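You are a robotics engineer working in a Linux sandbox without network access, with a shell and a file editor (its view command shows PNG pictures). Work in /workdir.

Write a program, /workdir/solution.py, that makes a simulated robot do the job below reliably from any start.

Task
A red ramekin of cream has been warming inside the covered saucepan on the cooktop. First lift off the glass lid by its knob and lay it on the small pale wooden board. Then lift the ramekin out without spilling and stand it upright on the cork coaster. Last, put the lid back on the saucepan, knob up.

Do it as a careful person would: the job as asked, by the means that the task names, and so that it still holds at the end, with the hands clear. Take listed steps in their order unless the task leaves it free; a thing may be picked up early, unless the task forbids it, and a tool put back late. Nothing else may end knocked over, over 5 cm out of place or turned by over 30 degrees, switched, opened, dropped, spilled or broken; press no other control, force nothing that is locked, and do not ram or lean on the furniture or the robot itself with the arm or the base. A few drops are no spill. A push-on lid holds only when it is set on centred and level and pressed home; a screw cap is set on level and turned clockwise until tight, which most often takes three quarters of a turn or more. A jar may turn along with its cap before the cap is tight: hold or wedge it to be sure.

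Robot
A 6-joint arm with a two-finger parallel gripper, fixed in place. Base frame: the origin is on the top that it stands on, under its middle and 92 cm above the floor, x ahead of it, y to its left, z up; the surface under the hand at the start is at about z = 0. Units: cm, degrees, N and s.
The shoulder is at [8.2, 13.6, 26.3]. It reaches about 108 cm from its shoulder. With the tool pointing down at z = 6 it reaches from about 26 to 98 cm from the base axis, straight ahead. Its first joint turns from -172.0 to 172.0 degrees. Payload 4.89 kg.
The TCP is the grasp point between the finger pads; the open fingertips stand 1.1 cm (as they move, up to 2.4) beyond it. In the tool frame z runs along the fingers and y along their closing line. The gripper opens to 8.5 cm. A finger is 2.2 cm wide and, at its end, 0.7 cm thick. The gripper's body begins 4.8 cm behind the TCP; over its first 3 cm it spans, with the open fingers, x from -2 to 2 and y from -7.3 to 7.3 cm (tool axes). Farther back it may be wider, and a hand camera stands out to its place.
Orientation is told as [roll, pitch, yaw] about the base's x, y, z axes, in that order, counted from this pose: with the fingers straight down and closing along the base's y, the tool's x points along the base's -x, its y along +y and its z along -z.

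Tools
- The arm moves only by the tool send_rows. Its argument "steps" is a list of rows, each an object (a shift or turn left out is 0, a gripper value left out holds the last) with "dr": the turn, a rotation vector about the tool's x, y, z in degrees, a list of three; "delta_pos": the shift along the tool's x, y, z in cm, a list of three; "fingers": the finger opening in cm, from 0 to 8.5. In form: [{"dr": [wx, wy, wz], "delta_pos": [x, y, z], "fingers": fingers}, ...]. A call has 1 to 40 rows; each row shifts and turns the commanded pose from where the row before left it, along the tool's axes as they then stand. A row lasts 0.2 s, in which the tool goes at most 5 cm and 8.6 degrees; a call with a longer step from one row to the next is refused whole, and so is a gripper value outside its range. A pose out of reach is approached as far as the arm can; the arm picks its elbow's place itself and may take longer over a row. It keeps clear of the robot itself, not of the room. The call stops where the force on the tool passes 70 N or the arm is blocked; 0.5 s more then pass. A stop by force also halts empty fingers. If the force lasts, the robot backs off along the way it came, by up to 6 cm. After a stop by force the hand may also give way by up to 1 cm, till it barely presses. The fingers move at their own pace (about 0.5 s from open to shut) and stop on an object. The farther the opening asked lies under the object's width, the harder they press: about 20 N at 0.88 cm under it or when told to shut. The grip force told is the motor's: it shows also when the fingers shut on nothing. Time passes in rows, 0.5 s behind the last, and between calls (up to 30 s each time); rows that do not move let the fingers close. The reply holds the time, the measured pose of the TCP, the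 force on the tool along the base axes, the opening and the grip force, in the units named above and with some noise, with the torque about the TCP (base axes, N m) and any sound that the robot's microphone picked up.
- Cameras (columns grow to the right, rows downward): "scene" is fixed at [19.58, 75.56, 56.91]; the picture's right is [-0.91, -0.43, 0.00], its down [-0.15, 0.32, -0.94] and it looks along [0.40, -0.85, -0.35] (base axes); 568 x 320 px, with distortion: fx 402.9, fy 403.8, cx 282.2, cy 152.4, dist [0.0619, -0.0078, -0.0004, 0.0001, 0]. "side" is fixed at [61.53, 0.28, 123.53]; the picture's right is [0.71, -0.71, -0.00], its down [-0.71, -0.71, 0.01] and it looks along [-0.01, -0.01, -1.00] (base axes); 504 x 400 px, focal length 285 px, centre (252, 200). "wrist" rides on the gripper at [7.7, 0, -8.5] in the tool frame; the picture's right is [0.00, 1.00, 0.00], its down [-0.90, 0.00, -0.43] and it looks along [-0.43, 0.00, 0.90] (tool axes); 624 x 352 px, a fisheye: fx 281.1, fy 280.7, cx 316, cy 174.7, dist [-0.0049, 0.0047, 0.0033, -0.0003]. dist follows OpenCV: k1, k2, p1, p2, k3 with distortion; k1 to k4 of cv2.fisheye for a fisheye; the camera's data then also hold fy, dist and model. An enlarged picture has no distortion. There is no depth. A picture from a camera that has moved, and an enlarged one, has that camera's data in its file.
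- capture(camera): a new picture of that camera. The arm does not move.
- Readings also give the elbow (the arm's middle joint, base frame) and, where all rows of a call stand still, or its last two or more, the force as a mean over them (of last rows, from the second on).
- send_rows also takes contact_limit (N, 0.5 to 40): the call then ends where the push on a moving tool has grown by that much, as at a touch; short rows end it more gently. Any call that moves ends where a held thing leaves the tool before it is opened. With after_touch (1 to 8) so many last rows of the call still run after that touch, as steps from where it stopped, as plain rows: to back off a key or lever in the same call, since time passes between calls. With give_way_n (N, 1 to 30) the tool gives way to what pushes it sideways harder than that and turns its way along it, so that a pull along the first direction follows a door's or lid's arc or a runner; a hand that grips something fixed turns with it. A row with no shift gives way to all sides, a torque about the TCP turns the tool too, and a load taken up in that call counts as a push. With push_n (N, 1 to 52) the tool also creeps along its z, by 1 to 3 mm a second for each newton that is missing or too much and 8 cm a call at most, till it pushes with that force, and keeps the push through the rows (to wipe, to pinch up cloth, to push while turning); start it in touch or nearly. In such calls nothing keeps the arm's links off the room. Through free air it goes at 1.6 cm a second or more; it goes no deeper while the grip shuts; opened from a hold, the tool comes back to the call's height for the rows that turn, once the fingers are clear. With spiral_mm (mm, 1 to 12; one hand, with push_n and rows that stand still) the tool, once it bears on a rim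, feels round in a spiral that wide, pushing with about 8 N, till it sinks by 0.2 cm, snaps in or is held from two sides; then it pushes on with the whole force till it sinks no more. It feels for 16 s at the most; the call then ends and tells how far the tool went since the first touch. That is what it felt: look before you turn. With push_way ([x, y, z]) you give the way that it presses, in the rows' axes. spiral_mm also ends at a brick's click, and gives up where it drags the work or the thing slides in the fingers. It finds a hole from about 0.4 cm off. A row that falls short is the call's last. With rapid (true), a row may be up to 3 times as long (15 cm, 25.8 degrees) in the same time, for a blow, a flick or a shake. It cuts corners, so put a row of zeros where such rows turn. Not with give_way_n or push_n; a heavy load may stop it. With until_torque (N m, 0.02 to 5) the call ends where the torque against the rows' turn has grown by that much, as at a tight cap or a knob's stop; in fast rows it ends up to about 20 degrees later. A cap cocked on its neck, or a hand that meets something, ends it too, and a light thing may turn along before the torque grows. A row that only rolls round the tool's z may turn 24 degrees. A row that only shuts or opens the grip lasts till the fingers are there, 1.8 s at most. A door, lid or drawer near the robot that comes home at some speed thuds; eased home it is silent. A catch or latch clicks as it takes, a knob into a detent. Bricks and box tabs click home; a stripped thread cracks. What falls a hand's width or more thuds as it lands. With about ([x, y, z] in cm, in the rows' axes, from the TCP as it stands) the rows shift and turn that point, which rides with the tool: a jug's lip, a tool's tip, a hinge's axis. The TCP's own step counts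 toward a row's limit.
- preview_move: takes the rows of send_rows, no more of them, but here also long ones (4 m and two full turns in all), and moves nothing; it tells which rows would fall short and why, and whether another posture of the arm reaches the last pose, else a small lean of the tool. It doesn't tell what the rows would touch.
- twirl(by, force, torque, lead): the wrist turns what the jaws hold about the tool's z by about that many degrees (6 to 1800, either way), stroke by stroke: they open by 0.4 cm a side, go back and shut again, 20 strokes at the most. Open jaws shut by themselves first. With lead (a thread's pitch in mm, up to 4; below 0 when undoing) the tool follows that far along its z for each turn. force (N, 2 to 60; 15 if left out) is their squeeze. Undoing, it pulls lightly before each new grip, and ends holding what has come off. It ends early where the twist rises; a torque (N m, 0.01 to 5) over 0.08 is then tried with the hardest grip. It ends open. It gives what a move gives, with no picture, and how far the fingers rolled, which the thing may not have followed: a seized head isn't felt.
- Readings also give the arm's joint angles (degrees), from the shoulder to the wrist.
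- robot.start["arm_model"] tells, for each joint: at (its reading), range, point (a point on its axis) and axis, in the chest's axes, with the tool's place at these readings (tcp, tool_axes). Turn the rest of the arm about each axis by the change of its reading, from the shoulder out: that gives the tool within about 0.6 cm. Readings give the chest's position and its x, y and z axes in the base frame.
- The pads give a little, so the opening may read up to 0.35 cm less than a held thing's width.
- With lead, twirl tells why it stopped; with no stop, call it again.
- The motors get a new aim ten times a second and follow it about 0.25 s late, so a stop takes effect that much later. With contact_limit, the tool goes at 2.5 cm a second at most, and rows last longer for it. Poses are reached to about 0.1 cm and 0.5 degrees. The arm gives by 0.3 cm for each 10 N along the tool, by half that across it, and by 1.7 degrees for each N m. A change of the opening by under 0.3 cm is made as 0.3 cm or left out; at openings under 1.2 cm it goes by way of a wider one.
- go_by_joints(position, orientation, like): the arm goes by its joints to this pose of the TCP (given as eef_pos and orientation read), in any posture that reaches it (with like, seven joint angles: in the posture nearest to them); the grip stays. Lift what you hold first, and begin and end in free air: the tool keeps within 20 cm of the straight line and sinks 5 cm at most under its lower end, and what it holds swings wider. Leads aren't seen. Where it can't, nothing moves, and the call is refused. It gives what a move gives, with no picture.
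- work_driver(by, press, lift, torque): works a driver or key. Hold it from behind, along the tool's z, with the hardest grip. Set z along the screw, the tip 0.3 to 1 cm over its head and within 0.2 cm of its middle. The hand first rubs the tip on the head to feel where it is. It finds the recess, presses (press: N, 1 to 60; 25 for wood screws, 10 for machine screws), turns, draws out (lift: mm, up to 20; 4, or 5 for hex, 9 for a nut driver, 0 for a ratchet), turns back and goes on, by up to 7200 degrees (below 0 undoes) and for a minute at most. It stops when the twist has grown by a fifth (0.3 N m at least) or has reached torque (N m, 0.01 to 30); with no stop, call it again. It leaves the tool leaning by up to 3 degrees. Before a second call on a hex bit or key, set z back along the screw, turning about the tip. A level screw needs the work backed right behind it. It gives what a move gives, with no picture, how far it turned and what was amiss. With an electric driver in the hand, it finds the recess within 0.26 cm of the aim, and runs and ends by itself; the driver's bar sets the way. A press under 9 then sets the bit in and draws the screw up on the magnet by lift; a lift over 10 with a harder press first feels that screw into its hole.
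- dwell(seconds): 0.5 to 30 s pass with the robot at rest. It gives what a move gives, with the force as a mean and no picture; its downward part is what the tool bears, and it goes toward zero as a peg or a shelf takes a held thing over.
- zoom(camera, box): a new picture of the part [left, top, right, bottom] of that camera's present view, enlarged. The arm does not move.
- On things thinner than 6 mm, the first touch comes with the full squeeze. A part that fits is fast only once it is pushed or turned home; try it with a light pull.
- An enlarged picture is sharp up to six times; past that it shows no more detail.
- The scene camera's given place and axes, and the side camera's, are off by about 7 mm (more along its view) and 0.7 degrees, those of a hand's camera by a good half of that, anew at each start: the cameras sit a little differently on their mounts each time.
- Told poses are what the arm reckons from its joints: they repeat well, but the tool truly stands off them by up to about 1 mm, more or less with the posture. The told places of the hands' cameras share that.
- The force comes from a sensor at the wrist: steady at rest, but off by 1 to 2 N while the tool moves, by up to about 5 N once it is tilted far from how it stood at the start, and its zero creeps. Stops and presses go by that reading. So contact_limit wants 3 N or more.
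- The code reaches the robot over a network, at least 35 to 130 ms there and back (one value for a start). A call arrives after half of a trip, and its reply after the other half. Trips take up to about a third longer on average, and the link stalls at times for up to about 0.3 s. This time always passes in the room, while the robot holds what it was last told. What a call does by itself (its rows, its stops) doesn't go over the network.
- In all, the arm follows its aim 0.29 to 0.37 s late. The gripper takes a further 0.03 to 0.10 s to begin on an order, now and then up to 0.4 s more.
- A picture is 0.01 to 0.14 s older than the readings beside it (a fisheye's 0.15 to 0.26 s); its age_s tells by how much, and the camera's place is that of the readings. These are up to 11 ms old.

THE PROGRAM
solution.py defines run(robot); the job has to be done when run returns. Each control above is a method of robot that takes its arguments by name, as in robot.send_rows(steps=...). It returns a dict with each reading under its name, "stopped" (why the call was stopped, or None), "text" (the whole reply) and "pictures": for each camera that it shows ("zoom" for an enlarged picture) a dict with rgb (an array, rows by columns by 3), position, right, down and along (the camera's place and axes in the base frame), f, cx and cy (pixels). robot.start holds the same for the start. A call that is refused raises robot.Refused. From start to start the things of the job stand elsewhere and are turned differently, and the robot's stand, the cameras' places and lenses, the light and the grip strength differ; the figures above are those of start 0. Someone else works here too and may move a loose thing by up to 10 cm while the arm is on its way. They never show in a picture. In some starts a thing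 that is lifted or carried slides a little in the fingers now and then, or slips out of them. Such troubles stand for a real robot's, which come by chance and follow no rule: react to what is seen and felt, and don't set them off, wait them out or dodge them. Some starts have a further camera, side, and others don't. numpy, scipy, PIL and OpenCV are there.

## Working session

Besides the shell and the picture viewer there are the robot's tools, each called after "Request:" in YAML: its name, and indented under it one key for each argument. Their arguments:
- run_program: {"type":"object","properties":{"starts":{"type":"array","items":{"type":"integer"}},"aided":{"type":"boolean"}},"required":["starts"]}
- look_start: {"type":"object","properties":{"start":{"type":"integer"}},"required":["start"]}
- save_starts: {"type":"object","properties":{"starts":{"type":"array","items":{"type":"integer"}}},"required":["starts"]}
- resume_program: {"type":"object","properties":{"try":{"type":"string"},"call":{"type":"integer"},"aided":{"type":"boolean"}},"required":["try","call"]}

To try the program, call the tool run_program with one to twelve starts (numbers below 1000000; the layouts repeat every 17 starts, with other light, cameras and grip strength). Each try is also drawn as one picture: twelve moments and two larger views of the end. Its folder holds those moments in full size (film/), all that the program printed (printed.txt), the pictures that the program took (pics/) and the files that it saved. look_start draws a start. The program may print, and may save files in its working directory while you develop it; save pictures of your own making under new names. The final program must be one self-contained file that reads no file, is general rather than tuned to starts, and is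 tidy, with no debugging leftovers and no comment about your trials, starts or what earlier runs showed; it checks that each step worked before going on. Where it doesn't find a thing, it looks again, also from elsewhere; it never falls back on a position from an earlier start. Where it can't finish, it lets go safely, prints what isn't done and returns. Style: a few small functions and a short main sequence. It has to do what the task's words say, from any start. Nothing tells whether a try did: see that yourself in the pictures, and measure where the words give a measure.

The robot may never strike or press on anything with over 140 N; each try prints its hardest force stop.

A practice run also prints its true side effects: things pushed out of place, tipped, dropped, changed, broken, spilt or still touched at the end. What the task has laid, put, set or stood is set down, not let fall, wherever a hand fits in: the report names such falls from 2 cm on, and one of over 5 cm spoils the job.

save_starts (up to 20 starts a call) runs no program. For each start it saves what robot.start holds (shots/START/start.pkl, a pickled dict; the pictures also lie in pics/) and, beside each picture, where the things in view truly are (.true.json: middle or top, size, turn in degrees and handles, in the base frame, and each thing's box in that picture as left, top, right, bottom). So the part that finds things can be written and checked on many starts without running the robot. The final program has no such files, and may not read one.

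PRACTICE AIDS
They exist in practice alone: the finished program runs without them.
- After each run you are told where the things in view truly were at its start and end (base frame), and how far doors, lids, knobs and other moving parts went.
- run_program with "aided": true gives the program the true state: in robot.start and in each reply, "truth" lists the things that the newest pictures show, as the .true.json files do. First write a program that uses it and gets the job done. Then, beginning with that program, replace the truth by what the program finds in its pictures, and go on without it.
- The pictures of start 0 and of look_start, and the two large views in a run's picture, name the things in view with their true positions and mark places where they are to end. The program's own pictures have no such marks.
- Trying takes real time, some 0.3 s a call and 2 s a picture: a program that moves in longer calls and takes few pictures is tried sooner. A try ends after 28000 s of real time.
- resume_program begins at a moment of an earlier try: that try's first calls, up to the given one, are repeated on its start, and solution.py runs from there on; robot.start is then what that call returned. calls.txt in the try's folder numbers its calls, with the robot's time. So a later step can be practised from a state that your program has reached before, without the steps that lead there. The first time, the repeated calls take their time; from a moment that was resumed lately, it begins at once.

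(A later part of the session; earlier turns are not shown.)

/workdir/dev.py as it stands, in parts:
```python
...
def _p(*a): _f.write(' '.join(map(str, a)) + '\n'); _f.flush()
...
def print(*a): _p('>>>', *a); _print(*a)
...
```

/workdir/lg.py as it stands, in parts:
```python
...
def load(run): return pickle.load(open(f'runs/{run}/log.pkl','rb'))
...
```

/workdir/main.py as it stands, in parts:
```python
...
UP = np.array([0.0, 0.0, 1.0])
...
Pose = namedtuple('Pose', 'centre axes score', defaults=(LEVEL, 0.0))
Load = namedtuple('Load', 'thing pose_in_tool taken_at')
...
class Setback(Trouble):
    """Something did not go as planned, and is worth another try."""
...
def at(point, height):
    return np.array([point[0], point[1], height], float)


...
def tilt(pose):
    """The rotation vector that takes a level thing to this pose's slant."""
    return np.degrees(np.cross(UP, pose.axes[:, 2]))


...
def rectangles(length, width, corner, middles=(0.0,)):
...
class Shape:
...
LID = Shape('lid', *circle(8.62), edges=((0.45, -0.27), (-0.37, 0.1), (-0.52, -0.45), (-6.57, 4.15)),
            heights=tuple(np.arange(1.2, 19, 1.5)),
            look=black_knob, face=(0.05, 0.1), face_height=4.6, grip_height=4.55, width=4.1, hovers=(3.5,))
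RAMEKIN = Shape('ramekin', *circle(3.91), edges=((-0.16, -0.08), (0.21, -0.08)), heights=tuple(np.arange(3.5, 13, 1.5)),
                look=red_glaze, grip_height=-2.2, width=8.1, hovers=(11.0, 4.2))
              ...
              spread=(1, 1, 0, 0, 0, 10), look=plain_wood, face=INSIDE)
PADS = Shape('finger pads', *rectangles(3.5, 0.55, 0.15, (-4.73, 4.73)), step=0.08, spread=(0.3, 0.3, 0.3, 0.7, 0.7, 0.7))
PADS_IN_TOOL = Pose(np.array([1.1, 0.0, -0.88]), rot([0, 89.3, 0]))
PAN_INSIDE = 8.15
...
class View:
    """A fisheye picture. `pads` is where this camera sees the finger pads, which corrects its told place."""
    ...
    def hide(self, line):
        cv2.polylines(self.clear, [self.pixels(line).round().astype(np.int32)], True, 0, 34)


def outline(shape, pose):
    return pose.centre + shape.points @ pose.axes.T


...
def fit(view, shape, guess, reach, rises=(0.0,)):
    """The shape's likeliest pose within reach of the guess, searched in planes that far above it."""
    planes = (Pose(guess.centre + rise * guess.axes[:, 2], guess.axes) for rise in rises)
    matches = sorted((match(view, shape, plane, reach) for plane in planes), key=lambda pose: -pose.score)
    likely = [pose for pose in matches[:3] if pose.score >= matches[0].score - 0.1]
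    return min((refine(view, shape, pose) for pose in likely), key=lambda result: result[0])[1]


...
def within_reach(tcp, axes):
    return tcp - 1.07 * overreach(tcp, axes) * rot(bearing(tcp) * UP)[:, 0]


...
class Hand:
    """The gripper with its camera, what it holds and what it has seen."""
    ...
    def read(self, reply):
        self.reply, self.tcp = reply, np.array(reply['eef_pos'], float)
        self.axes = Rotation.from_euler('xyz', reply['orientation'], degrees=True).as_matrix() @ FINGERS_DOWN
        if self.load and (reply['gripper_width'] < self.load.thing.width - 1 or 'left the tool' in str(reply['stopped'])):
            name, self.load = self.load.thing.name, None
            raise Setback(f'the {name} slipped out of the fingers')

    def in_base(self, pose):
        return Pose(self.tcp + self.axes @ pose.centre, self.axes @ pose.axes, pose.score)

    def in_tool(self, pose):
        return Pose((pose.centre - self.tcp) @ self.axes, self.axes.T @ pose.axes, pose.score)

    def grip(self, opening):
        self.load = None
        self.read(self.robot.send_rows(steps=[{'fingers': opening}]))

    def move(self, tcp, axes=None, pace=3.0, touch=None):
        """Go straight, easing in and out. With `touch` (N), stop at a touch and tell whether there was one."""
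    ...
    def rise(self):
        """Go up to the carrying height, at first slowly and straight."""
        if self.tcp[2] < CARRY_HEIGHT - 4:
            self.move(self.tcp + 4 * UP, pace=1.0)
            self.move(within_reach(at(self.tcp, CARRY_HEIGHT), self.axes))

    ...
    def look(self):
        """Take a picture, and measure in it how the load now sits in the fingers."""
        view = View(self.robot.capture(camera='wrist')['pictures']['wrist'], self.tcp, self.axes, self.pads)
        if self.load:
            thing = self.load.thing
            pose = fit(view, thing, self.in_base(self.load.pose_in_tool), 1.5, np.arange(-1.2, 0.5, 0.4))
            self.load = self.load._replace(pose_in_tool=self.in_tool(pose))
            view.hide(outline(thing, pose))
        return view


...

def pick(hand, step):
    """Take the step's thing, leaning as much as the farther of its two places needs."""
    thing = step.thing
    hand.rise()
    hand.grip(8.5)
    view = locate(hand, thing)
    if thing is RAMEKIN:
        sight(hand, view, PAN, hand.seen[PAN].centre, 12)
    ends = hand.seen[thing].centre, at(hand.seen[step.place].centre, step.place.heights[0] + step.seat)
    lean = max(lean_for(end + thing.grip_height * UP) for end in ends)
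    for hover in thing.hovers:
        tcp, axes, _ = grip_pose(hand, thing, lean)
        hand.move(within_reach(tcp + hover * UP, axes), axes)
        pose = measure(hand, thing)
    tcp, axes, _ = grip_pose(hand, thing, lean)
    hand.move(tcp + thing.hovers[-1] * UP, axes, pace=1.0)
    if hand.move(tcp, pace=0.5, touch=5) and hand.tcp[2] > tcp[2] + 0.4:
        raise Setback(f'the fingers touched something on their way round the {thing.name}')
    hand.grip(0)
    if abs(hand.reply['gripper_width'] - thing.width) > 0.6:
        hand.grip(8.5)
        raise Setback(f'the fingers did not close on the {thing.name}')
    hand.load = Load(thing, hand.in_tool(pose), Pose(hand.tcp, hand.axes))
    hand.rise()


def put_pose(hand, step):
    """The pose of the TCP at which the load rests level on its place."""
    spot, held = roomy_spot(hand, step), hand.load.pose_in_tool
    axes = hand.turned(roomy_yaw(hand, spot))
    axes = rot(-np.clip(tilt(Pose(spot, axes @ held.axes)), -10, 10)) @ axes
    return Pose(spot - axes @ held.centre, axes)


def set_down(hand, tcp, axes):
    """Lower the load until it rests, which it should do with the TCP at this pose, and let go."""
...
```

Request:
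resume_program:
  try: "011_start17"
  call: 50
  aided: true

```text
start 17: the program ran to its end; ended at 139 s after 28 calls; force stops 0; side effects: ramekin is still touched; picture: runs/012_start17/film.png
truly, at the start (base frame, cm): saucepan lid middle [91.0, 20.8, 17.7], turned -45.0 degrees; wooden trivet middle [51.3, -10.7, 1.5], turned -168.0 degrees; ramekin middle [91.0, 20.8, 8.8], turned -45.0 degrees; cork coaster middle [33.8, -26.9, 0.4], turned 179.0 degrees; saucepan middle [96.9, 14.9, 11.1], turned -45.0 degrees; microwave time dial middle [53.7, -25.6, 14.0], turned to 0.0 degrees (shut 0.0, open 240.0); microwave door middle [70.9, -11.4, 13.7], turned to 0.0 degrees (shut 0.0, open 95.0); microwave stop button middle [56.1, -24.5, 6.0], slid to -0.0 (shut 0.0, open 0.3); microwave start button middle [52.7, -27.9, 6.0], slid to -0.0 (shut 0.0, open 0.3); air fryer temperature dial middle [51.6, -45.5, 27.9], turned to 0.0 degrees (shut 0.0, open 180.0)
truly, at the end (base frame, cm): saucepan lid middle [51.2, -10.9, 5.9], turned -72.0 degrees; wooden trivet middle [51.3, -10.7, 1.5], turned -168.0 degrees; ramekin middle [34.8, -28.5, 32.1], turned -38.0 degrees; cork coaster middle [33.8, -26.9, 0.4], turned 179.0 degrees; saucepan middle [96.9, 14.9, 11.1], turned -45.0 degrees; air fryer temperature dial middle [51.6, -45.5, 27.9], turned to 0.0 degrees (shut 0.0, open 180.0); air fryer time dial middle [45.5, -51.6, 27.9], turned to 0.0 degrees (shut 0.0, open 180.0); microwave time dial middle [53.7, -25.6, 14.0], turned to 0.0 degrees (shut 0.0, open 240.0); air fryer middle [49.5, -49.5, 14.9], turned -135.0 degrees; air fryer basket middle [44.8, -44.7, 6.7], slid to 0.0 (shut 0.0, open 19.0); wine glass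 middle [38.6, -63.3, 13.1], turned -45.0 degrees; microwave middle [78.4, -26.1, 13.0], turned -135.0 degrees; microwave door middle [70.9, -11.4, 13.7], turned to 0.0 degrees (shut 0.0, open 95.0)
truly, parts that move: microwave time dial turns from 0 (shut) to 240 (open) degrees: 0 at the start, 0 to 0 on the way, 0 at the end; microwave door turns from 0 (shut) to 95 (open) degrees: 0 at the start, 0 to 0 on the way, 0 at the end; microwave stop button slides from 0 (shut) to 3 (open) mm: -0 at the start, -0 to -0 on the way, -0 at the end; microwave start button slides from 0 (shut) to 3 (open) mm: -0 at the start, -0 to -0 on the way, -0 at the end; air fryer temperature dial turns from 0 (shut) to 180 (open) degrees: 0 at the start, 0 to 0 on the way, 0 at the end; air fryer time dial turns from 0 (shut) to 180 (open) degrees: 0 at the start, 0 to 0 on the way, 0 at the end; air fryer basket slides from 0 (shut) to 190 (open) mm: 0 at the start, 0 to 0 on the way, 0 at the end; right cooktop dial turns from 0 (shut) to 150 (open) degrees: 0 at the start, 0 to 0 on the way, 0 at the end
```

```bash
cd /workdir; grep "in tool" runs/012_start17/dbg.txt
```

```text
   t 85.9 in tool [ 0.04  0.01 -2.09] 0 8.08 28.6
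   t 88.0 in tool [0.08 0.02 0.95] 0 8.08 28.9
   t 89.7 in tool [ 0.01 -0.05  0.88] 0 8.08 29.0
   t 91.3 in tool [0.18 0.02 0.34] 2 7.96 27.1
   t 93.0 in tool [0.13 0.02 0.3 ] 2 7.96 25.9
   t 95.0 in tool [0.19 0.06 0.34] 2 7.96 26.5
   t 96.9 in tool [0.13 0.04 0.3 ] 2 7.96 26.4
   t 98.8 in tool [0.19 0.08 0.35] 2 7.96 26.3
   t 100.7 in tool [0.16 0.08 0.27] 2 7.96 26.4
   t 102.6 in tool [0.13 0.03 0.26] 2 7.96 26.5
   t 104.5 in tool [ 0.16 -0.02  0.23] 2 7.96 26.5
   t 106.4 in tool [0.15 0.04 0.34] 2 7.96 26.1
   t 108.3 in tool [0.22 0.02 0.29] 2 7.96 26.0
   t 110.2 in tool [0.18 0.02 0.26] 2 7.96 26.4
   t 112.1 in tool [0.19 0.06 0.33] 2 7.96 25.9
   t 114.0 in tool [0.11 0.05 0.32] 2 7.96 26.5
   t 116.0 in tool [0.2  0.11 0.31] 2 7.96 27.1
   t 117.9 in tool [0.14 0.09 0.27] 2 7.96 26.5
   t 119.8 in tool [0.05 0.09 0.64] 2 7.96 26.5
   t 121.7 in tool [0.14 0.11 0.67] 2 7.96 26.8
   t 123.6 in tool [0.11 0.01 0.65] 2 7.96 26.8
   t 125.5 in tool [0.12 0.1  0.66] 2 7.96 26.5
   t 127.4 in tool [0.1  0.05 0.62] 2 7.96 26.6
   t 129.3 in tool [0.08 0.   0.67] 2 7.96 27.0
   t 131.2 in tool [0.33 0.08 0.72] 3 7.96 26.9
   t 133.1 in tool [0.4  0.06 0.77] 3 7.96 27.0
   t 134.9 in tool [0.33 0.03 0.73] 3 7.96 26.8
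   t 136.8 in tool [0.4  0.05 0.72] 3 7.96 26.7
   t 138.7 in tool [0.33 0.12 0.78] 3 7.96 26.7
```

```bash
cd /workdir; cat > t34.py <<'E'
import pickle,glob,numpy as np,time
from main import *
np.set_printoptions(precision=2,suppress=True,linewidth=200)
N={'lid':('saucepan lid',-1.7,LID),'ramekin':('ramekin',2.1,RAMEKIN)}
for f in sorted(glob.glob('runs/0*/log.pkl')):
    if f<'runs/009': continue
    L=pickle.load(open(f,'rb'))
    for l in L:
        if l[0] in N and l[5]<8.3 and N[l[0]][0] in l[4]:
            n,dz,sh=N[l[0]]; t=l[4][n]; c=np.array(t['centre'])+dz*UP
            v=View(l[1],l[2],l[3],Pose(*l[6]))
            nominal=Pose(at(c,0)*0+l[2]-sh.grip_height*UP if sh is LID else l[2]+(2.2 if '011' in f and f[-10:-8] in('17','28') else 1.2)*UP)
            t0=time.time()
            p=fit(v,sh,nominal,1.5,np.arange(-3.2,0.5,0.4))
            q=fit(v,sh,nominal,1.5,np.arange(-1.2,0.5,0.4))
            print(f[5:-8],l[0][:3],'%.2f'%p.score,p.centre-c,'%.1f'%np.linalg.norm(tilt(p)),t['tilt'],'|','%.2f'%q.score, '%.2f'%np.linalg.norm(p.centre-q.centre),'%.1fs'%(time.time()-t0))
E
python3 t34.py
```

```text
009_start17 lid 0.67 [-0.03 -0.09 -0.39] 1.1 3 | 0.64 0.42 0.7s
009_start17 lid 0.67 [-0.02 -0.01 -0.37] 2.2 1 | 0.61 0.44 0.8s
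009_start17 ram 0.69 [ 0.06  0.03 -0.03] 2.5 2 | 0.69 0.00 0.3s
009_start17 ram 0.70 [-0.01  0.06  0.57] 3.3 3 | 0.70 0.00 0.3s
009_start17 lid 0.68 [0.06 0.01 0.08] 0.4 0 | 0.68 0.00 0.6s
009_start17 lid 0.67 [0.   0.03 0.07] 0.2 0 | 0.67 0.00 0.7s
009_start22 lid 0.67 [-0.1   0.1   0.08] 0.2 0 | 0.67 0.00 0.8s
009_start22 lid 0.67 [-0.07  0.05  0.05] 0.6 0 | 0.67 0.00 0.7s
009_start22 ram 0.70 [-0.11  0.11  0.25] 1.7 0 | 0.70 0.00 0.4s
009_start22 ram 0.73 [0.02 0.05 0.03] 3.0 1 | 0.73 0.00 0.2s
009_start22 lid 0.71 [-0.16  0.16 -0.32] 1.1 3 | 0.71 0.00 0.6s
009_start22 lid 0.68 [-0.13 -0.08  0.1 ] 0.9 0 | 0.68 0.00 0.7s
009_start22 lid 0.69 [ 0.   -0.06  0.04] 0.5 1 | 0.65 0.01 0.8s
009_start22 lid 0.67 [-0.1  -0.04  0.03] 1.4 0 | 0.67 0.00 0.8s
009_start23 lid 0.64 [0.01 0.1  0.06] 2.9 3 | 0.64 0.00 0.5s
009_start23 lid 0.64 [-0.06 -0.07  0.08] 0.5 1 | 0.64 0.00 0.5s
009_start23 ram 0.60 [ 0.13 -0.11  0.02] 3.1 1 | 0.60 0.00 0.4s
009_start23 ram 0.60 [ 0.1  -0.31 -0.05] 1.1 2 | 0.60 0.00 0.3s
009_start23 lid 0.63 [0.04 0.02 0.16] 1.3 0 | 0.63 0.00 0.6s
009_start23 lid 0.62 [-0.02 -0.06  0.15] 0.2 1 | 0.62 0.00 0.4s
009_start24 lid 0.64 [ 0.01 -0.05 -0.04] 1.9 0 | 0.64 0.00 0.6s
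009_start24 lid 0.61 [-0.04  0.05  0.06] 1.4 1 | 0.61 0.00 0.4s
009_start24 ram 0.66 [-0.01  0.09  0.  ] 0.7 0 | 0.66 0.00 0.3s
009_start24 ram 0.68 [ 0.04 -0.01 -0.01] 0.3 1 | 0.68 0.00 0.3s
009_start24 lid 0.71 [-0.1  -0.14 -0.37] 3.8 0 | 0.71 0.00 0.6s
009_start24 lid 0.71 [ 0.01 -0.19 -0.14] 4.0 0 | 0.71 0.00 0.6s
009_start27 lid 0.56 [-0.04 -0.07 -0.02] 1.1 1 | 0.56 0.00 0.7s
009_start27 lid 0.54 [-0.03 -0.08  0.04] 1.0 1 | 0.54 0.00 0.7s
009_start27 ram 0.59 [-0.07  0.25 -0.02] 5.1 5 | 0.59 0.00 0.6s
009_start27 ram 0.59 [0.02 0.06 0.02] 2.2 2 | 0.59 0.00 0.4s
009_start27 lid 0.58 [0.02 0.02 0.08] 0.7 1 | 0.58 0.00 0.7s
009_start27 lid 0.61 [-0.06  0.02  0.07] 0.3 0 | 0.61 0.00 0.7s
009_start29 lid 0.65 [-0.02  0.02 -0.02] 0.3 0 | 0.65 0.00 0.7s
009_start29 lid 0.65 [-0.02 -0.05  0.03] 0.2 0 | 0.65 0.00 0.6s
009_start29 ram 0.75 [ 0.02 -0.05  0.01] 0.6 0 | 0.75 0.00 0.3s
009_start29 ram 0.76 [0.1  0.18 0.19] 3.0 1 | 0.76 0.00 0.2s
009_start29 lid 0.69 [ 0.01 -0.01  0.  ] 0.4 0 | 0.69 0.00 0.7s
009_start29 lid 0.64 [-0.06 -0.05  0.05] 1.9 2 | 0.64 0.00 0.7s
009_start33 lid 0.61 [ 0.   -0.07 -0.03] 0.1 0 | 0.61 0.00 0.7s
009_start33 lid 0.62 [ 0.08 -0.08 -0.01] 0.3 0 | 0.62 0.00 0.7s
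009_start33 ram 0.73 [-0.11  0.16  0.17] 1.2 0 | 0.73 0.00 0.4s
009_start33 ram 0.63 [ 0.37 -0.07 -0.16] 0.5 1 | 0.63 0.00 0.3s
009_start33 lid 0.72 [-0.13 -0.15 -0.38] 4.2 0 | 0.72 0.00 0.6s
009_start33 lid 0.70 [ 0.   -0.08 -0.04] 0.2 0 | 0.70 0.00 0.8s
009_start33 lid 0.69 [ 0.02 -0.07  0.01] 0.2 0 | 0.69 0.00 0.9s
009_start33 lid 0.66 [-0.07 -0.13  0.01] 3.8 4 | 0.66 0.00 0.8s
009_start45 lid 0.67 [ 0.1   0.01 -0.04] 2.1 2 | 0.67 0.00 1.0s
009_start45 lid 0.66 [-0.05 -0.11 -0.05] 0.5 2 | 0.57 0.12 0.7s
009_start45 ram 0.56 [-0.22  0.2   0.3 ] 2.4 3 | 0.56 0.00 0.3s
009_start45 ram 0.71 [ 0.04  0.01 -0.06] 0.6 1 | 0.71 0.00 0.3s
009_start45 ram 0.61 [-0.01 -0.    0.04] 1.6 1 | 0.61 0.00 0.3s
009_start45 ram 0.70 [0.11 0.14 0.02] 3.2 4 | 0.70 0.00 0.3s
009_start45 lid 0.71 [ 0.14 -0.03 -0.1 ] 0.7 0 | 0.71 0.00 0.6s
009_start45 lid 0.71 [ 0.09  0.03 -0.09] 0.1 0 | 0.71 0.00 0.5s
010_start0 lid 0.66 [-0.12 -0.02 -0.45] 4.8 0 | 0.66 0.00 0.6s
010_start0 lid 0.65 [-0.04 -0.   -0.43] 3.1 0 | 0.65 0.00 0.6s
010_start6 lid 0.51 [-0.02 -0.09  0.01] 0.9 0 | 0.51 0.00 0.6s
010_start6 lid 0.49 [-0.07 -0.08 -0.06] 0.5 1 | 0.49 0.00 0.6s
011_start10 lid 0.51 [-0.04 -0.11  0.14] 2.7 0 | 0.51 0.00 0.6s
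011_start10 lid 0.55 [-0.02 -0.02  0.02] 0.3 1 | 0.55 0.00 0.7s
011_start10 ram 0.69 [0.05 0.01 0.01] 1.1 0 | 0.69 0.00 0.7s
011_start10 ram 0.76 [ 0.08  0.   -0.  ] 0.2 1 | 0.76 0.00 0.6s
011_start10 lid 0.55 [-0.02  0.06  0.07] 0.8 0 | 0.55 0.00 0.8s
011_start10 lid 0.58 [-0.02  0.08 -0.03] 0.2 0 | 0.58 0.00 0.9s
011_start17 lid 0.69 [-0.04 -0.08 -0.42] 3.1 0 | 0.69 0.00 0.9s
011_start17 lid 0.63 [0.1  0.02 0.05] 0.3 1 | 0.63 0.00 0.9s
011_start17 ram 0.76 [ 0.03  0.01 -0.07] 2.0 0 | 0.07 1.82 0.5s
011_start17 ram 0.69 [ 0.02 -0.23 -0.1 ] 4.1 5 | 0.14 2.50 0.5s
011_start17 lid 0.67 [-0.18  0.26 -0.2 ] 3.5 6 | 0.62 0.30 0.8s
011_start17 lid 0.71 [0.04 0.05 0.09] 3.1 3 | 0.71 0.00 0.7s
011_start17 lid 0.66 [-0.01  0.07  0.07] 3.0 3 | 0.66 0.00 0.8s
011_start17 lid 0.70 [-0.02  0.02  0.08] 0.2 1 | 0.70 0.00 0.7s
011_start23 lid 0.61 [0.   0.01 0.15] 1.4 0 | 0.61 0.00 0.6s
011_start23 lid 0.61 [0.02 0.   0.1 ] 0.4 1 | 0.61 0.00 0.5s
011_start23 ram 0.66 [ 0.02 -0.11  0.02] 0.9 0 | 0.66 0.00 0.4s
011_start23 ram 0.63 [ 0.02 -0.13  0.06] 0.0 1 | 0.63 0.00 0.4s
011_start23 lid 0.60 [ 0.07 -0.04  0.07] 1.7 1 | 0.60 0.00 0.6s
011_start23 lid 0.58 [ 0.   -0.02  0.12] 0.4 0 | 0.58 0.00 0.6s
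011_start28 lid 0.66 [ 0.09 -0.06  0.1 ] 0.3 0 | 0.66 0.00 0.6s
011_start28 lid 0.60 [ 0.03 -0.17  0.  ] 1.0 1 | 0.60 0.00 0.5s
011_start28 ram 0.64 [-0.01 -0.    0.06] 0.3 0 | 0.64 0.00 0.4s
011_start28 ram 0.63 [0.07 0.01 0.02] 1.2 1 | 0.63 0.00 0.3s
011_start28 lid 0.71 [-0.03 -0.08  0.02] 0.2 0 | 0.71 0.00 0.5s
011_start28 lid 0.71 [ 0.04 -0.12  0.05] 0.3 0 | 0.71 0.00 0.6s
011_start28 lid 0.71 [-0.01 -0.07  0.04] 0.2 0 | 0.71 0.00 0.6s
011_start28 lid 0.65 [ 0.04 -0.01 -0.04] 0.4 0 | 0.65 0.00 0.6s
```

```bash
cd /workdir; python3 - <<'E'
s=open('main.py').read()
def rep(a,b):
    global s
    assert s.count(a)==1,(a,s.count(a))
    s=s.replace(a,b)
rep('''            thing = self.load.thing
            pose = fit(view, thing, self.in_base(self.load.pose_in_tool), 1.5, np.arange(-1.2, 0.5, 0.4))
            self.load = self.load._replace(pose_in_tool=self.in_tool(pose))
            view.hide(outline(thing, pose))
''','''            thing = self.load.thing
            pose = fit(view, thing, self.in_base(self.load.pose_in_tool), 1.5, np.arange(-3.2, 0.9, 0.4))
            if pose.score > 0.6 * thing.sure:
                self.load = self.load._replace(pose_in_tool=self.in_tool(pose))
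            view.hide(outline(thing, self.in_base(self.load.pose_in_tool)))
''')
rep("self.move(self.tcp + 4 * UP, pace=1.0)","self.move(within_reach(self.tcp + 4 * UP, self.axes), pace=1.0)")
rep('''    hand.load = Load(thing, hand.in_tool(pose), Pose(hand.tcp, hand.axes))
    hand.rise()
''','''    hand.load = Load(thing, hand.in_tool(pose), Pose(hand.tcp, hand.axes))


def lift(hand):
    """Lift the load off, and put it back if it has slid towards the fingertips."""
    thing, as_taken, taken_at = hand.load
    hand.move(taken_at.centre + 4 * UP, pace=1.0)
    hand.look()
    if hand.load.pose_in_tool.centre[2] > as_taken.centre[2] + 1.3:
        hand.move(taken_at.centre, pace=0.4, touch=3.5)
        hand.grip(8.5)
        raise Setback(f'the {thing.name} slid in the fingers')
''')
rep('''                pick(hand, step)
''','''                pick(hand, step)
                lift(hand)
''')
rep('''PADS = Shape('finger pads', *rectangles(3.5, 0.55, 0.15, (-4.73, 4.73)), step=0.08, spread=(0.3, 0.3, 0.3, 0.7, 0.7, 0.7))''',
'''PADS = Shape('finger pads', *rectangles(3.5, 0.55, 0.15, (-4.73, 4.73)), step=0.08,
             spread=(0.3, 0.3, 0.3, 0.7, 0.7, 0.7))''')
rep('''        if self.load and (reply['gripper_width'] < self.load.thing.width - 1 or 'left the tool' in str(reply['stopped'])):
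''','''        slipped = 'left the tool' in str(reply['stopped'])
        if self.load and (slipped or reply['gripper_width'] < self.load.thing.width - 1):
''')
open('main.py','w').write(s)
E
cat main.py dev.py > solution.py; awk 'length>120{print FILENAME": "FNR": "length}' main.py
```

```text
(no output)
```

Request:
run_program:
  starts: [17,45,27]
  aided: true

```text
start 17: the program ran to its end; ended at 175 s after 95 calls; force stops 0; side effects: none; picture: runs/013_start17/film.png
truly, at the start (base frame, cm): saucepan lid middle [91.0, 20.8, 17.7], turned -45.0 degrees; wooden trivet middle [51.3, -10.7, 1.5], turned -168.0 degrees; ramekin middle [91.0, 20.8, 8.8], turned -45.0 degrees; cork coaster middle [33.8, -26.9, 0.4], turned 179.0 degrees; saucepan middle [96.9, 14.9, 11.1], turned -45.0 degrees; microwave time dial middle [53.7, -25.6, 14.0], turned to 0.0 degrees (shut 0.0, open 240.0); microwave door middle [70.9, -11.4, 13.7], turned to 0.0 degrees (shut 0.0, open 95.0); microwave stop button middle [56.1, -24.5, 6.0], slid to -0.0 (shut 0.0, open 0.3); microwave start button middle [52.7, -27.9, 6.0], slid to -0.0 (shut 0.0, open 0.3); air fryer temperature dial middle [51.6, -45.5, 27.9], turned to 0.0 degrees (shut 0.0, open 180.0)
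truly, at the end (base frame, cm): saucepan lid middle [91.0, 20.8, 17.7], turned -47.0 degrees; wooden trivet middle [51.3, -10.7, 1.5], turned -168.0 degrees; ramekin middle [33.3, -27.0, 2.9], turned -96.0 degrees; cork coaster middle [33.8, -26.9, 0.4], turned 179.0 degrees; saucepan middle [96.9, 14.9, 11.1], turned -45.0 degrees; microwave time dial middle [53.7, -25.6, 14.0], turned to 0.0 degrees (shut 0.0, open 240.0); microwave door middle [70.9, -11.4, 13.7], turned to 0.0 degrees (shut 0.0, open 95.0); microwave stop button middle [56.1, -24.5, 6.0], slid to -0.0 (shut 0.0, open 0.3); microwave start button middle [52.7, -27.9, 6.0], slid to -0.0 (shut 0.0, open 0.3); air fryer temperature dial middle [51.6, -45.5, 27.9], turned to 0.0 degrees (shut 0.0, open 180.0); microwave middle [78.4, -26.1, 13.0], turned -135.0 degrees; air fryer time dial middle [45.5, -51.6, 27.9], turned to 0.0 degrees (shut 0.0, open 180.0)
truly, parts that move: microwave time dial turns from 0 (shut) to 240 (open) degrees: 0 at the start, 0 to 0 on the way, 0 at the end; microwave door turns from 0 (shut) to 95 (open) degrees: 0 at the start, 0 to 0 on the way, 0 at the end; microwave stop button slides from 0 (shut) to 3 (open) mm: -0 at the start, -0 to -0 on the way, -0 at the end; microwave start button slides from 0 (shut) to 3 (open) mm: -0 at the start, -0 to -0 on the way, -0 at the end; air fryer temperature dial turns from 0 (shut) to 180 (open) degrees: 0 at the start, 0 to 0 on the way, 0 at the end; air fryer time dial turns from 0 (shut) to 180 (open) degrees: 0 at the start, 0 to 0 on the way, 0 at the end; air fryer basket slides from 0 (shut) to 190 (open) mm: 0 at the start, 0 to 0 on the way, 0 at the end; right cooktop dial turns from 0 (shut) to 150 (open)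 degrees: 0 at the start, 0 to 0 on the way, 0 at the end
Done: lay the lid on the board.
Done: stand the ramekin on the coaster.
Done: put the lid back on the saucepan.

start 45: the program ran to its end; ended at 193 s after 111 calls; force stops 0; side effects: none; picture: runs/013_start45/film.png
truly, at the start (base frame, cm): saucepan lid middle [91.0, 20.7, 17.7], turned -45.0 degrees; wooden trivet middle [57.6, 2.8, 1.5], turned -43.0 degrees; ramekin middle [91.0, 20.7, 8.8], turned -45.0 degrees; cork coaster middle [53.4, -13.4, 0.4], turned -130.0 degrees; saucepan middle [96.9, 14.8, 11.1], turned -45.0 degrees
truly, at the end (base frame, cm): saucepan lid middle [91.1, 20.8, 17.8], turned -47.0 degrees; wooden trivet middle [57.6, 2.8, 1.5], turned -43.0 degrees; ramekin middle [53.4, -13.3, 2.9], turned -61.0 degrees; cork coaster middle [53.4, -13.4, 0.4], turned -130.0 degrees; saucepan middle [96.9, 14.9, 11.1], turned -45.0 degrees; microwave time dial middle [53.7, -25.6, 14.0], turned to 0.0 degrees (shut 0.0, open 240.0); microwave door middle [70.9, -11.4, 13.7], turned to 0.0 degrees (shut 0.0, open 95.0); microwave stop button middle [56.1, -24.6, 6.0], slid to -0.0 (shut 0.0, open 0.3); microwave start button middle [52.7, -28.0, 6.0], slid to -0.0 (shut 0.0, open 0.3); air fryer temperature dial middle [51.6, -45.5, 27.9], turned to 0.0 degrees (shut 0.0, open 180.0); microwave middle [78.4, -26.1, 13.0], turned -135.0 degrees; air fryer time dial middle [45.5, -51.6, 27.9], turned to 0.0 degrees (shut 0.0, open 180.0)
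truly, parts that move: microwave time dial turns from 0 (shut) to 240 (open) degrees: 0 at the start, 0 to 0 on the way, 0 at the end; microwave door turns from 0 (shut) to 95 (open) degrees: 0 at the start, 0 to 0 on the way, 0 at the end; microwave stop button slides from 0 (shut) to 3 (open) mm: -0 at the start, -0 to -0 on the way, -0 at the end; microwave start button slides from 0 (shut) to 3 (open) mm: -0 at the start, -0 to -0 on the way, -0 at the end; air fryer temperature dial turns from 0 (shut) to 180 (open) degrees: 0 at the start, 0 to 0 on the way, 0 at the end; air fryer time dial turns from 0 (shut) to 180 (open) degrees: 0 at the start, 0 to 0 on the way, 0 at the end; air fryer basket slides from 0 (shut) to 190 (open) mm: 0 at the start, 0 to 0 on the way, 0 at the end; right cooktop dial turns from 0 (shut) to 150 (open) degrees: 0 at the start, 0 to 0 on the way, 0 at the end
Done: lay the lid on the board.
Setback: the ramekin slipped out of the fingers.
Done: stand the ramekin on the coaster.
Done: put the lid back on the saucepan.

start 27: the program ran to its end; ended at 246 s after 131 calls; force stops 0; side effects: saucepan lid was dropped, not set down; saucepan lid was let fall 26 cm into its place; picture: runs/013_start27/film.png
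truly, at the start (base frame, cm): saucepan lid middle [98.1, 13.7, 17.7], turned -45.0 degrees; wooden trivet middle [65.0, -4.2, 1.5], turned 149.0 degrees; ramekin middle [98.1, 13.7, 8.8], turned -45.0 degrees; cork coaster middle [47.2, -12.7, 0.4], turned -168.0 degrees; saucepan middle [103.9, 7.8, 11.1], turned -45.0 degrees
truly, at the end (base frame, cm): saucepan lid middle [73.3, 0.7, 5.3], turned -44.0 degrees; wooden trivet middle [64.9, -4.2, 1.5], turned 149.0 degrees; ramekin middle [46.8, -13.0, 2.9], turned -94.0 degrees; cork coaster middle [47.2, -12.7, 0.4], turned -168.0 degrees; saucepan middle [103.9, 7.8, 11.1], turned -45.0 degrees; microwave time dial middle [60.8, -32.6, 14.0], turned to 0.0 degrees (shut 0.0, open 240.0); microwave door middle [77.9, -18.5, 13.7], turned to 0.0 degrees (shut 0.0, open 95.0); microwave stop button middle [63.2, -31.6, 6.0], slid to -0.0 (shut 0.0, open 0.3); microwave start button middle [59.8, -35.0, 6.0], slid to -0.0 (shut 0.0, open 0.3)
truly, parts that move: microwave time dial turns from 0 (shut) to 240 (open) degrees: 0 at the start, 0 to 0 on the way, 0 at the end; microwave door turns from 0 (shut) to 95 (open) degrees: 0 at the start, 0 to 0 on the way, 0 at the end; microwave stop button slides from 0 (shut) to 3 (open) mm: -0 at the start, -0 to -0 on the way, -0 at the end; microwave start button slides from 0 (shut) to 3 (open) mm: -0 at the start, -0 to -0 on the way, -0 at the end; air fryer temperature dial turns from 0 (shut) to 180 (open) degrees: 0 at the start, 0 to 0 on the way, 0 at the end; right cooktop dial turns from 0 (shut) to 150 (open) degrees: 0 at the start, 0 to 0 on the way, 0 at the end; left cooktop dial turns from 0 (shut) to 150 (open) degrees: 0 at the start, 0 to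 0 on the way, 0 at the end; air fryer basket slides from 0 (shut) to 190 (open) mm: 0 at the start, 0 to 0 on the way, 0 at the end
Done: lay the lid on the board.
Done: stand the ramekin on the coaster.
Setback: the lid slipped out of the fingers.
Setback: the lid is not where it was.
Setback: the lid is not where it was.
Setback: the lid is not where it was.
Setback: the lid is not where it was.
Setback: the lid is not where it was.
Setback: the lid is not where it was.
Stopped: 7 tries were not enough. Not done: put the lid back on the saucepan.
```

```bash
cd /workdir; awk '/Done: stand/{f=1} f{print}' runs/013_start27/dbg.txt | cut -c1-230 | head -48; echo; grep -h "held\|>>>" runs/013_start17/dbg.txt runs/013_start45/dbg.txt runs/013_start27/dbg.txt | cut -c1-170
```

```text
>>> Done: stand the ramekin on the coaster.
grip 8.5 8.51 0.0 [0.1, 0.7, -0.2]
mv t128 [60.8 -4.3 35. ] ori [0.4, 0.1, -4.8] err [ 0.04 -0.07  0.01] F [-0.2, 0.3, -0.5] T  w 8.51 elb 96.4  
  fit  lid reach 12 z 35 score 0.90 [64.12 -4.73  3.99] tilt [-0.1 -0. ]  ERR [-0.18 -0.23 -0.21] 0 0.7s
mv t132 [64.1 -4.7 12. ] ori [-0.2, -12.9, -4.7] err [-0.03 -0.11  0.04] F [1.7, 1.3, 0.2] T  w 8.51 elb 118.3  
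  fit  lid reach 2.5 z 12 score 0.83 [64.3  -4.57  4.19] tilt [-0.1  0.5]  ERR [ 0.   -0.07 -0.01] 0 0.3s
mv t134 [64.3 -4.6 12.2] ori [0.1, -13.1, -4.4] err [-0.01  0.02 -0.06] F [0.7, 0.2, 0.7] T  w 8.51 elb 118.0  
mv t137 [64.3 -4.6  8.7] ori [0.1, -13.1, -4.4] err [-0.    0.01  0.04] F [0.6, 0.0, -0.1] T [0.03, 0.08, 0.02] w 8.51 elb 118.7  
grip 0 4.09 28.8 [0.4, 1.4, 0.3]
mv t141 [64.3 -4.5 12.8] ori [0.1, -13.1, -4.4] err [ 0.05 -0.03 -0.05] F [0.8, -0.4, -3.3] T  w 4.09 elb 117.8  
  fit held lid reach 1.5 z 13 score 0.51 [64.32 -4.63  8.29] tilt [ 0.8 -0.4] intool [ 1.07 -0.07  4.34] ERR [-0.08 -0.03  0.09] 0 0.5s
mv t143 [64.4 -4.6 16.8] ori [0.1, -13.1, -4.4] err [-0.03  0.02  0.02] F [0.4, 0.3, -4.4] T  w 4.09 elb 116.3  
mv t146 [64.4 -4.6 35. ] ori [0.1, -13.1, -4.4] err [0.02 0.01 0.03] F [0.6, 0.9, -2.6] T  w 4.09 elb 102.2  
mv t149 [94.4 12.9 35. ] ori [0.0, -13.1, 1.2] err [-16.45  -9.5    0.  ] F [0.9, 0.4, 0.2] T  w 0.0 elb 79.0 stopped in row 9: the held thing left the tool; the commande ['heard: thud']
>>> Setback: the lid slipped out of the fingers.
grip 8.5 8.51 0.0 [0.8, 0.3, 0.2]
mv t153 [60.8 -4.3 35. ] ori [-0.2, 0.0, -4.5] err [-0.01  0.08  0.01] F [0.3, 0.4, -0.2] T  w 8.51 elb 96.6  
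  fit  lid reach 12 z 35 score 0.52 [73.29  0.21  2.22] tilt [-13.8   9.9]  ERR [-0.01 -0.49 -1.38] 18 1.0s
mv t157 [46.6 -7.4 35. ] ori [0.1, -0.1, -10.4] err [ 0.01 -0.01  0.04] F [0.1, 0.5, 0.0] T  w 8.51 elb 115.3  
  fit  lid reach 25 z 35 score 0.44 [72.62 -0.8   2.86] tilt [-10.5   3.4]  ERR [-0.68 -1.5  -0.74] 18 1.5s
mv t163 [74.6 19.1 35. ] ori [0.2, 0.4, 15.6] err [ 0.02  0.02 -0.08] F [-0.7, 0.4, 0.4] T  w 8.51 elb 66.0  
  fit  lid reach 25 z 35 score 0.73 [72.72 -0.2   3.19] tilt [-13.7  10.2]  ERR [-0.58 -0.9  -0.41] 18 1.8s
mv t168 [69.2 -0.2 35. ] ori [0.1, -0.2, 0.1] err [-0.03 -0.02  0.05] F [0.1, 0.2, -0.6] T  w 8.51 elb 82.9  
  fit  lid reach 12 z 35 score 0.65 [72.39 -0.57  2.16] tilt [-3.6  0.8]  ERR [-0.91 -1.27 -1.44] 18 0.7s
mv t172 [72.4 -0.3 10.2] ori [-0.3, -12.9, -0.3] err [ 0.   -0.05 -0.06] F [0.7, -0.6, 0.5] T  w 8.51 elb 104.5  
  fit  lid reach 2.5 z 10 score 0.49 [73.23  0.63  3.53] tilt [-8.9  0.7]  ERR [-0.07 -0.07 -0.07] 18 0.5s
>>> Setback: the lid is not where it was.
mv t175 [72.4 -0.3 14.2] ori [-0.3, -12.8, -0.3] err [-0.04  0.03  0.02] F [1.1, 0.1, -0.2] T  w 8.51 elb 103.5  
mv t178 [72.4 -0.3 35. ] ori [-0.3, -12.8, -0.3] err [-0.07 -0.06  0.01] F [0.7, 0.2, -0.2] T  w 8.51 elb 89.3  
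grip 8.5 8.51 0.0 [0.8, 0.1, -0.1]
mv t181 [68.9 -0.5 35. ] ori [0.1, -0.2, -0.6] err [-0.01 -0.02  0.04] F [0.0, 0.4, 0.1] T  w 8.51 elb 83.5  
  fit  lid reach 12 z 35 score 0.68 [72.35 -0.55  2.23] tilt [-3.3  0.4]  ERR [-0.95 -1.25 -1.37] 18 0.7s
mv t185 [72.4 -0.3 10.3] ori [0.0, -13.1, -0.5] err [ 0.02  0.01 -0.03] F [0.0, -0.1, 0.6] T  w 8.51 elb 104.7  
  fit  lid reach 2.5 z 10 score 0.49 [73.11  0.35  3.18] tilt [-12.5   5.9]  ERR [-0.19 -0.35 -0.42] 18 0.4s
>>> Setback: the lid is not where it was.
mv t188 [72.4 -0.3 14.2] ori [0.0, -13.0, -0.5] err [ 0.05  0.   -0.03] F [0.9, 0.0, -0.4] T  w 8.51 elb 103.6  
mv t191 [72.4 -0.3 35. ] ori [0.0, -13.0, -0.5] err [-0.03  0.02  0.03] F [0.2, 0.9, 0.3] T  w 8.51 elb 89.4  
grip 8.5 8.51 0.1 [0.5, 0.8, 0.3]
mv t194 [68.9 -0.5 35. ] ori [0.0, 0.1, -0.2] err [-0.   -0.02 -0.03] F [0.6, 0.5, -0.1] T  w 8.51 elb 83.3  
  fit  lid reach 12 z 35 score 0.66 [72.41 -0.57  2.25] tilt [-3.2  2.3]  ERR [-0.89 -1.27 -1.35] 18 0.7s
mv t198 [72.6 -0.3 10.3] ori [0.2, -13.1, -0.3] err [ 0.05  0.01 -0.03] F [0.9, -0.7, -0.4] T  w 8.51 elb 104.3  
  fit  lid reach 2.5 z 10 score 0.49 [73.19  0.61  3.53] tilt [-9.1  1.4]  ERR [-0.11 -0.09 -0.07] 18 0.4s
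>>> Setback: the lid is not where it was.
mv t200 [72.6 -0.3 14.3] ori [0.2, -13.1, -0.3] err [ 0.   -0.04  0.05] F [0.0, 0.5, -0.4] T  w 8.51 elb 103.2  
mv t204 [72.6 -0.4 35. ] ori [0.2, -13.1, -0.3] err [-0.03  0.05 -0.01] F [1.0, 1.2, -0.9] T  w 8.51 elb 89.1  
grip 8.5 8.51 0.0 [0.9, 1.7, -0.9]
mv t206 [68.9 -0.5 35. ] ori [-0.2, -0.1, -0.6] err [0.03 0.06 0.08] F [0.5, 1.2, -0.3] T  w 8.51 elb 83.3  
  fit  lid reach 12 z 35 score 0.66 [72.37 -0.58  2.26] tilt [-2.9  1.6]  ERR [-0.93 -1.28 -1.34] 18 0.8s

  fit held lid reach 1.5 z 25 score 0.67 [90.99 20.8  20.08] tilt [-0.1 -0.3] intool [ 0.   -0.04  4.5 ] ERR [-0.01 -0.    0.08] 0 0.4s
  fit held lid reach 1.5 z 35 score 0.70 [ 47.83 -10.04  30.28] tilt [-0.3 -0.4] intool [-0.03 -0.04  4.45] ERR [ 0.03 -0.04  0.08] 0 0.5s
  fit held lid reach 1.5 z 22 score 0.64 [ 51.17 -10.66  16.95] tilt [ 2.3 -0.5] intool [-0.01  0.18  5.13] ERR [0.07 0.04 0.05] 3 0.5s
>>> Done: lay the lid on the board.
  fit held ramekin reach 1.5 z 13 score 0.70 [90.92 20.83 14.93] tilt [-0.4 -0.7] intool [ 0.09  0.04 -2.09] ERR [0.02 0.03 0.03] 0 0.2s
  fit held ramekin reach 1.5 z 35 score 0.71 [ 35.12 -28.69  36.31] tilt [ 1.4 -2.2] intool [ 0.01  0.01 -1.31] ERR [ 0.02 -0.09  0.01] 3 0.2s
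  fit held ramekin reach 1.5 z 22 score 0.67 [ 33.76 -27.38  23.2 ] tilt [1.3 0.6] intool [-0.27 -0.03 -1.23] ERR [ 0.26 -0.28 -0.1 ] 1 0.3s
>>> Done: stand the ramekin on the coaster.
  fit held lid reach 1.5 z 13 score 0.65 [ 51.24 -11.     8.22] tilt [-0.3 -0.2] intool [ 0.03 -0.03  4.51] ERR [ 0.04 -0.1   0.02] 0 0.5s
  fit held lid reach 1.5 z 35 score 0.70 [87.65 19.85 30.58] tilt [-0.  -0.3] intool [ 0.1  -0.01  4.51] ERR [ 0.05 -0.05  0.08] 0 0.6s
  fit held lid reach 1.5 z 27 score 0.72 [90.61 20.52 21.57] tilt [ 2.8 -0.8] intool [ 0.26 -0.01  4.93] ERR [-0.09 -0.08 -0.33] 0 0.6s
>>> Done: put the lid back on the saucepan.
  fit held lid reach 1.5 z 24 score 0.72 [91.13 20.72 19.95] tilt [ 0.3 -0.2] intool [ 0.   -0.04  4.51] ERR [ 0.13  0.02 -0.05] 0 0.5s
  fit held lid reach 1.5 z 35 score 0.67 [54.3   2.48 30.25] tilt [-0.5 -1.1] intool [ 0.06 -0.09  4.73] ERR [ 0.1  -0.02  0.05] 1 0.5s
  fit held lid reach 1.5 z 22 score 0.62 [57.64  2.93 17.32] tilt [0.  0.1] intool [ 0.   -0.08  4.73] ERR [ 0.04 -0.07  0.02] 1 0.5s
>>> Done: lay the lid on the board.
  fit held ramekin reach 1.5 z 13 score 0.68 [90.98 20.77 14.86] tilt [ 0.2 -0.5] intool [ 0.16 -0.02 -2.17] ERR [-0.02 -0.03 -0.04] 0 0.4s
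mv t93 [87.7 20.  35. ] ori [0.0, 0.0, 13.8] err [ 1.31  0.27 -6.42] F [0.0, -0.2, -0.3] T  w 0.0 elb 29.5 stopped in row 7: the held thing left the tool; the commande ['
>>> Setback: the ramekin slipped out of the fingers.
  fit held ramekin reach 1.5 z 13 score 0.75 [89.87 20.8  14.88] tilt [ 0.2 -0.5] intool [ 0.41 -0.01 -2.22] ERR [-0.03  0.   -0.02] 0 0.3s
  fit held ramekin reach 1.5 z 35 score 0.66 [ 54.72 -13.8   37.2 ] tilt [-0.3 -0.4] intool [ 0.41  0.01 -2.23] ERR [ 0.02  0.   -0.  ] 0 0.2s
  fit held ramekin reach 1.5 z 22 score 0.62 [ 53.33 -13.22  24.25] tilt [ 0.3 -0.2] intool [ 0.44  0.03 -2.2 ] ERR [-0.07 -0.02  0.05] 1 0.2s
>>> Done: stand the ramekin on the coaster.
  fit held lid reach 1.5 z 13 score 0.66 [57.67  2.9   8.22] tilt [ 0.4 -0.2] intool [-0.01  0.01  4.48] ERR [0.07 0.   0.02] 0 0.5s
  fit held lid reach 1.5 z 35 score 0.70 [87.88 20.   30.44] tilt [0.7 0.1] intool [-0.04  0.    4.51] ERR [ 0.08  0.   -0.06] 0 0.5s
  fit held lid reach 1.5 z 27 score 0.71 [90.84 20.74 21.64] tilt [ 2.9 -1.3] intool [0.08 0.02 4.95] ERR [ 0.04 -0.06 -0.46] 0 0.5s
>>> Done: put the lid back on the saucepan.
  fit held lid reach 1.5 z 25 score 0.55 [98.05 13.59 19.96] tilt [-0.2  0.1] intool [ 1.08 -0.03  4.46] ERR [-0.05 -0.01 -0.04] 0 0.4s
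  fit held lid reach 1.5 z 35 score 0.52 [60.96 -4.15 30.62] tilt [-0.6 -0.5] intool [ 1.06 -0.02  4.35] ERR [-0.04 -0.05  0.02] 0 0.5s
  fit held lid reach 1.5 z 22 score 0.46 [64.65 -4.33 17.5 ] tilt [-0.2  1.9] intool [0.94 0.05 4.42] ERR [ 0.05  0.07 -0.  ] 1 0.5s
>>> Done: lay the lid on the board.
  fit held ramekin reach 1.5 z 13 score 0.76 [98.08 13.65 14.8 ] tilt [-0.1 -0.5] intool [ 0.17  0.02 -1.44] ERR [ 0.08 -0.05  0.  ] 0 0.3s
  fit held ramekin reach 1.5 z 35 score 0.66 [ 47.78 -13.92  36.64] tilt [-4.3 -0.8] intool [ 0.22  0.02 -1.53] ERR [-0.02  0.18  0.04] 4 0.2s
  fit held ramekin reach 1.5 z 22 score 0.60 [ 46.73 -12.89  23.5 ] tilt [-0.1 -0. ] intool [ 0.25  0.   -1.49] ERR [ 0.03  0.01 -0.  ] 0 0.4s
>>> Done: stand the ramekin on the coaster.
  fit held lid reach 1.5 z 13 score 0.51 [64.32 -4.63  8.29] tilt [ 0.8 -0.4] intool [ 1.07 -0.07  4.34] ERR [-0.08 -0.03  0.09] 0 0.5s
mv t149 [94.4 12.9 35. ] ori [0.0, -13.1, 1.2] err [-16.45  -9.5    0.  ] F [0.9, 0.4, 0.2] T  w 0.0 elb 79.0 stopped in row 9: the held thing left the tool; the commande
>>> Setback: the lid slipped out of the fingers.
>>> Setback: the lid is not where it was.
>>> Setback: the lid is not where it was.
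>>> Setback: the lid is not where it was.
>>> Setback: the lid is not where it was.
>>> Setback: the lid is not where it was.
>>> Setback: the lid is not where it was.
>>> Stopped: 7 tries were not enough. Not done: put the lid back on the saucepan.
```

View /workdir/runs/013_start27/film.png

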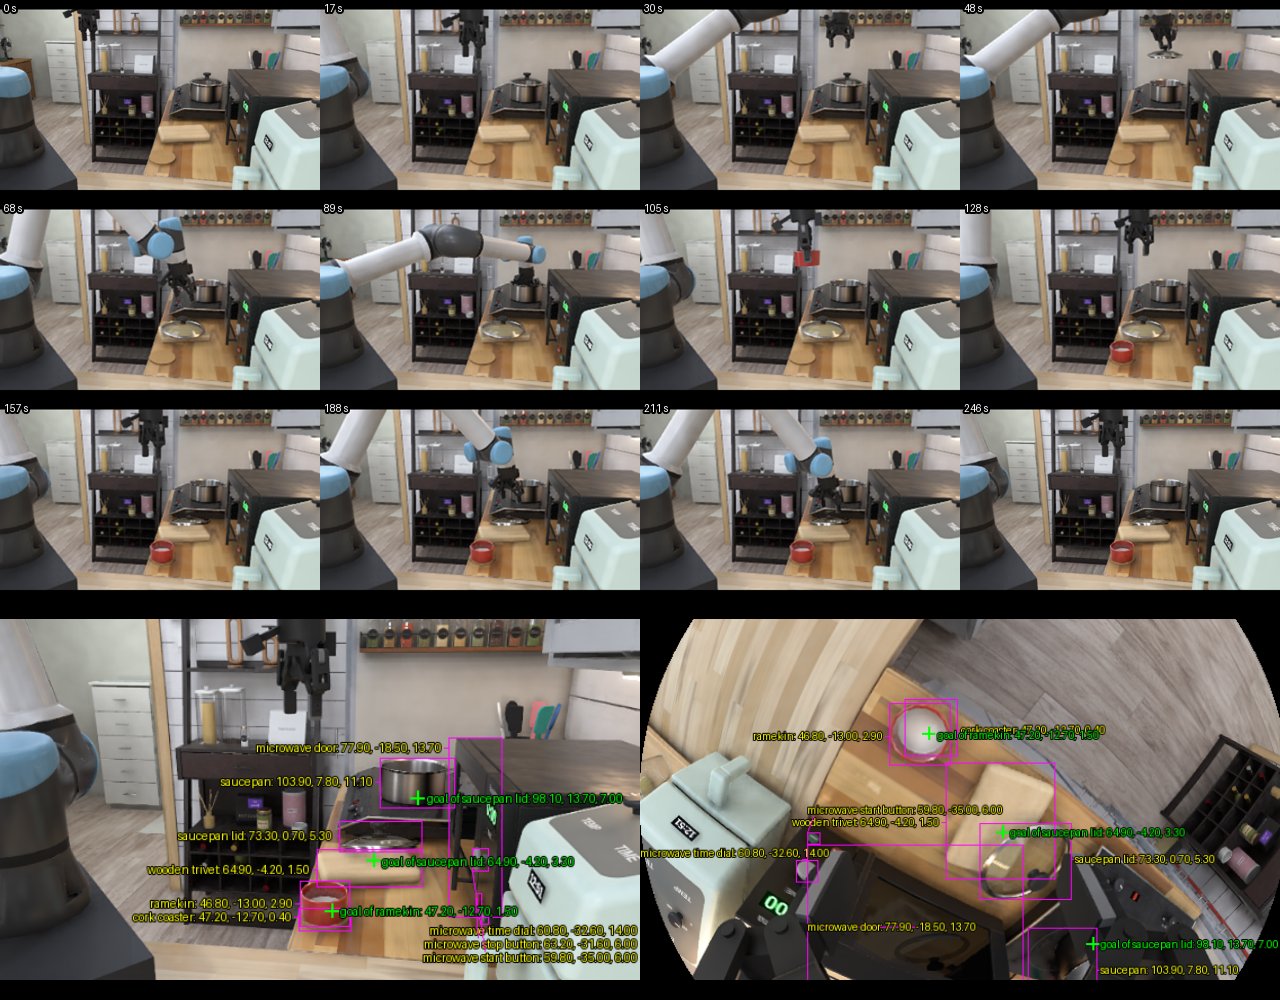

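```bash
cd /workdir; sed -n 72,82p runs/013_start27/calls.txt; cat > dev4.py <<'E'

def run(robot):
    hand = Hand(robot)
    def note():
        t = _TR['saucepan lid']; _p('   t %.1f' % hand.reply['time_s'], 'in tool', ((np.array(t['centre']) - hand.tcp) @ hand.axes).round(2), t['tilt'], t['yaw'], hand.reply['gripper_width'], hand.reply['grasp_force'], hand.reply['ft_force'], {k: v for k, v in t.items() if k not in ('name','centre','tilt','yaw','box')})
    note()
    a = hand.tcp.copy(); b = np.array([94.4, 12.9, 35.])
    for k in np.linspace(0, 1, 13)[1:]:
        hand.move(a + k * (b - a)); note()
E
cat main.py dev.py dev4.py > solution.py
```

```text
72 127.9 s capture
73 131.8 s send_rows
74 131.9 s capture
75 133.6 s send_rows
76 136.7 s send_rows
77 138.7 s send_rows
78 140.8 s send_rows
79 140.8 s capture
80 143.4 s send_rows
81 146.4 s send_rows
82 148.7 s send_rows
```

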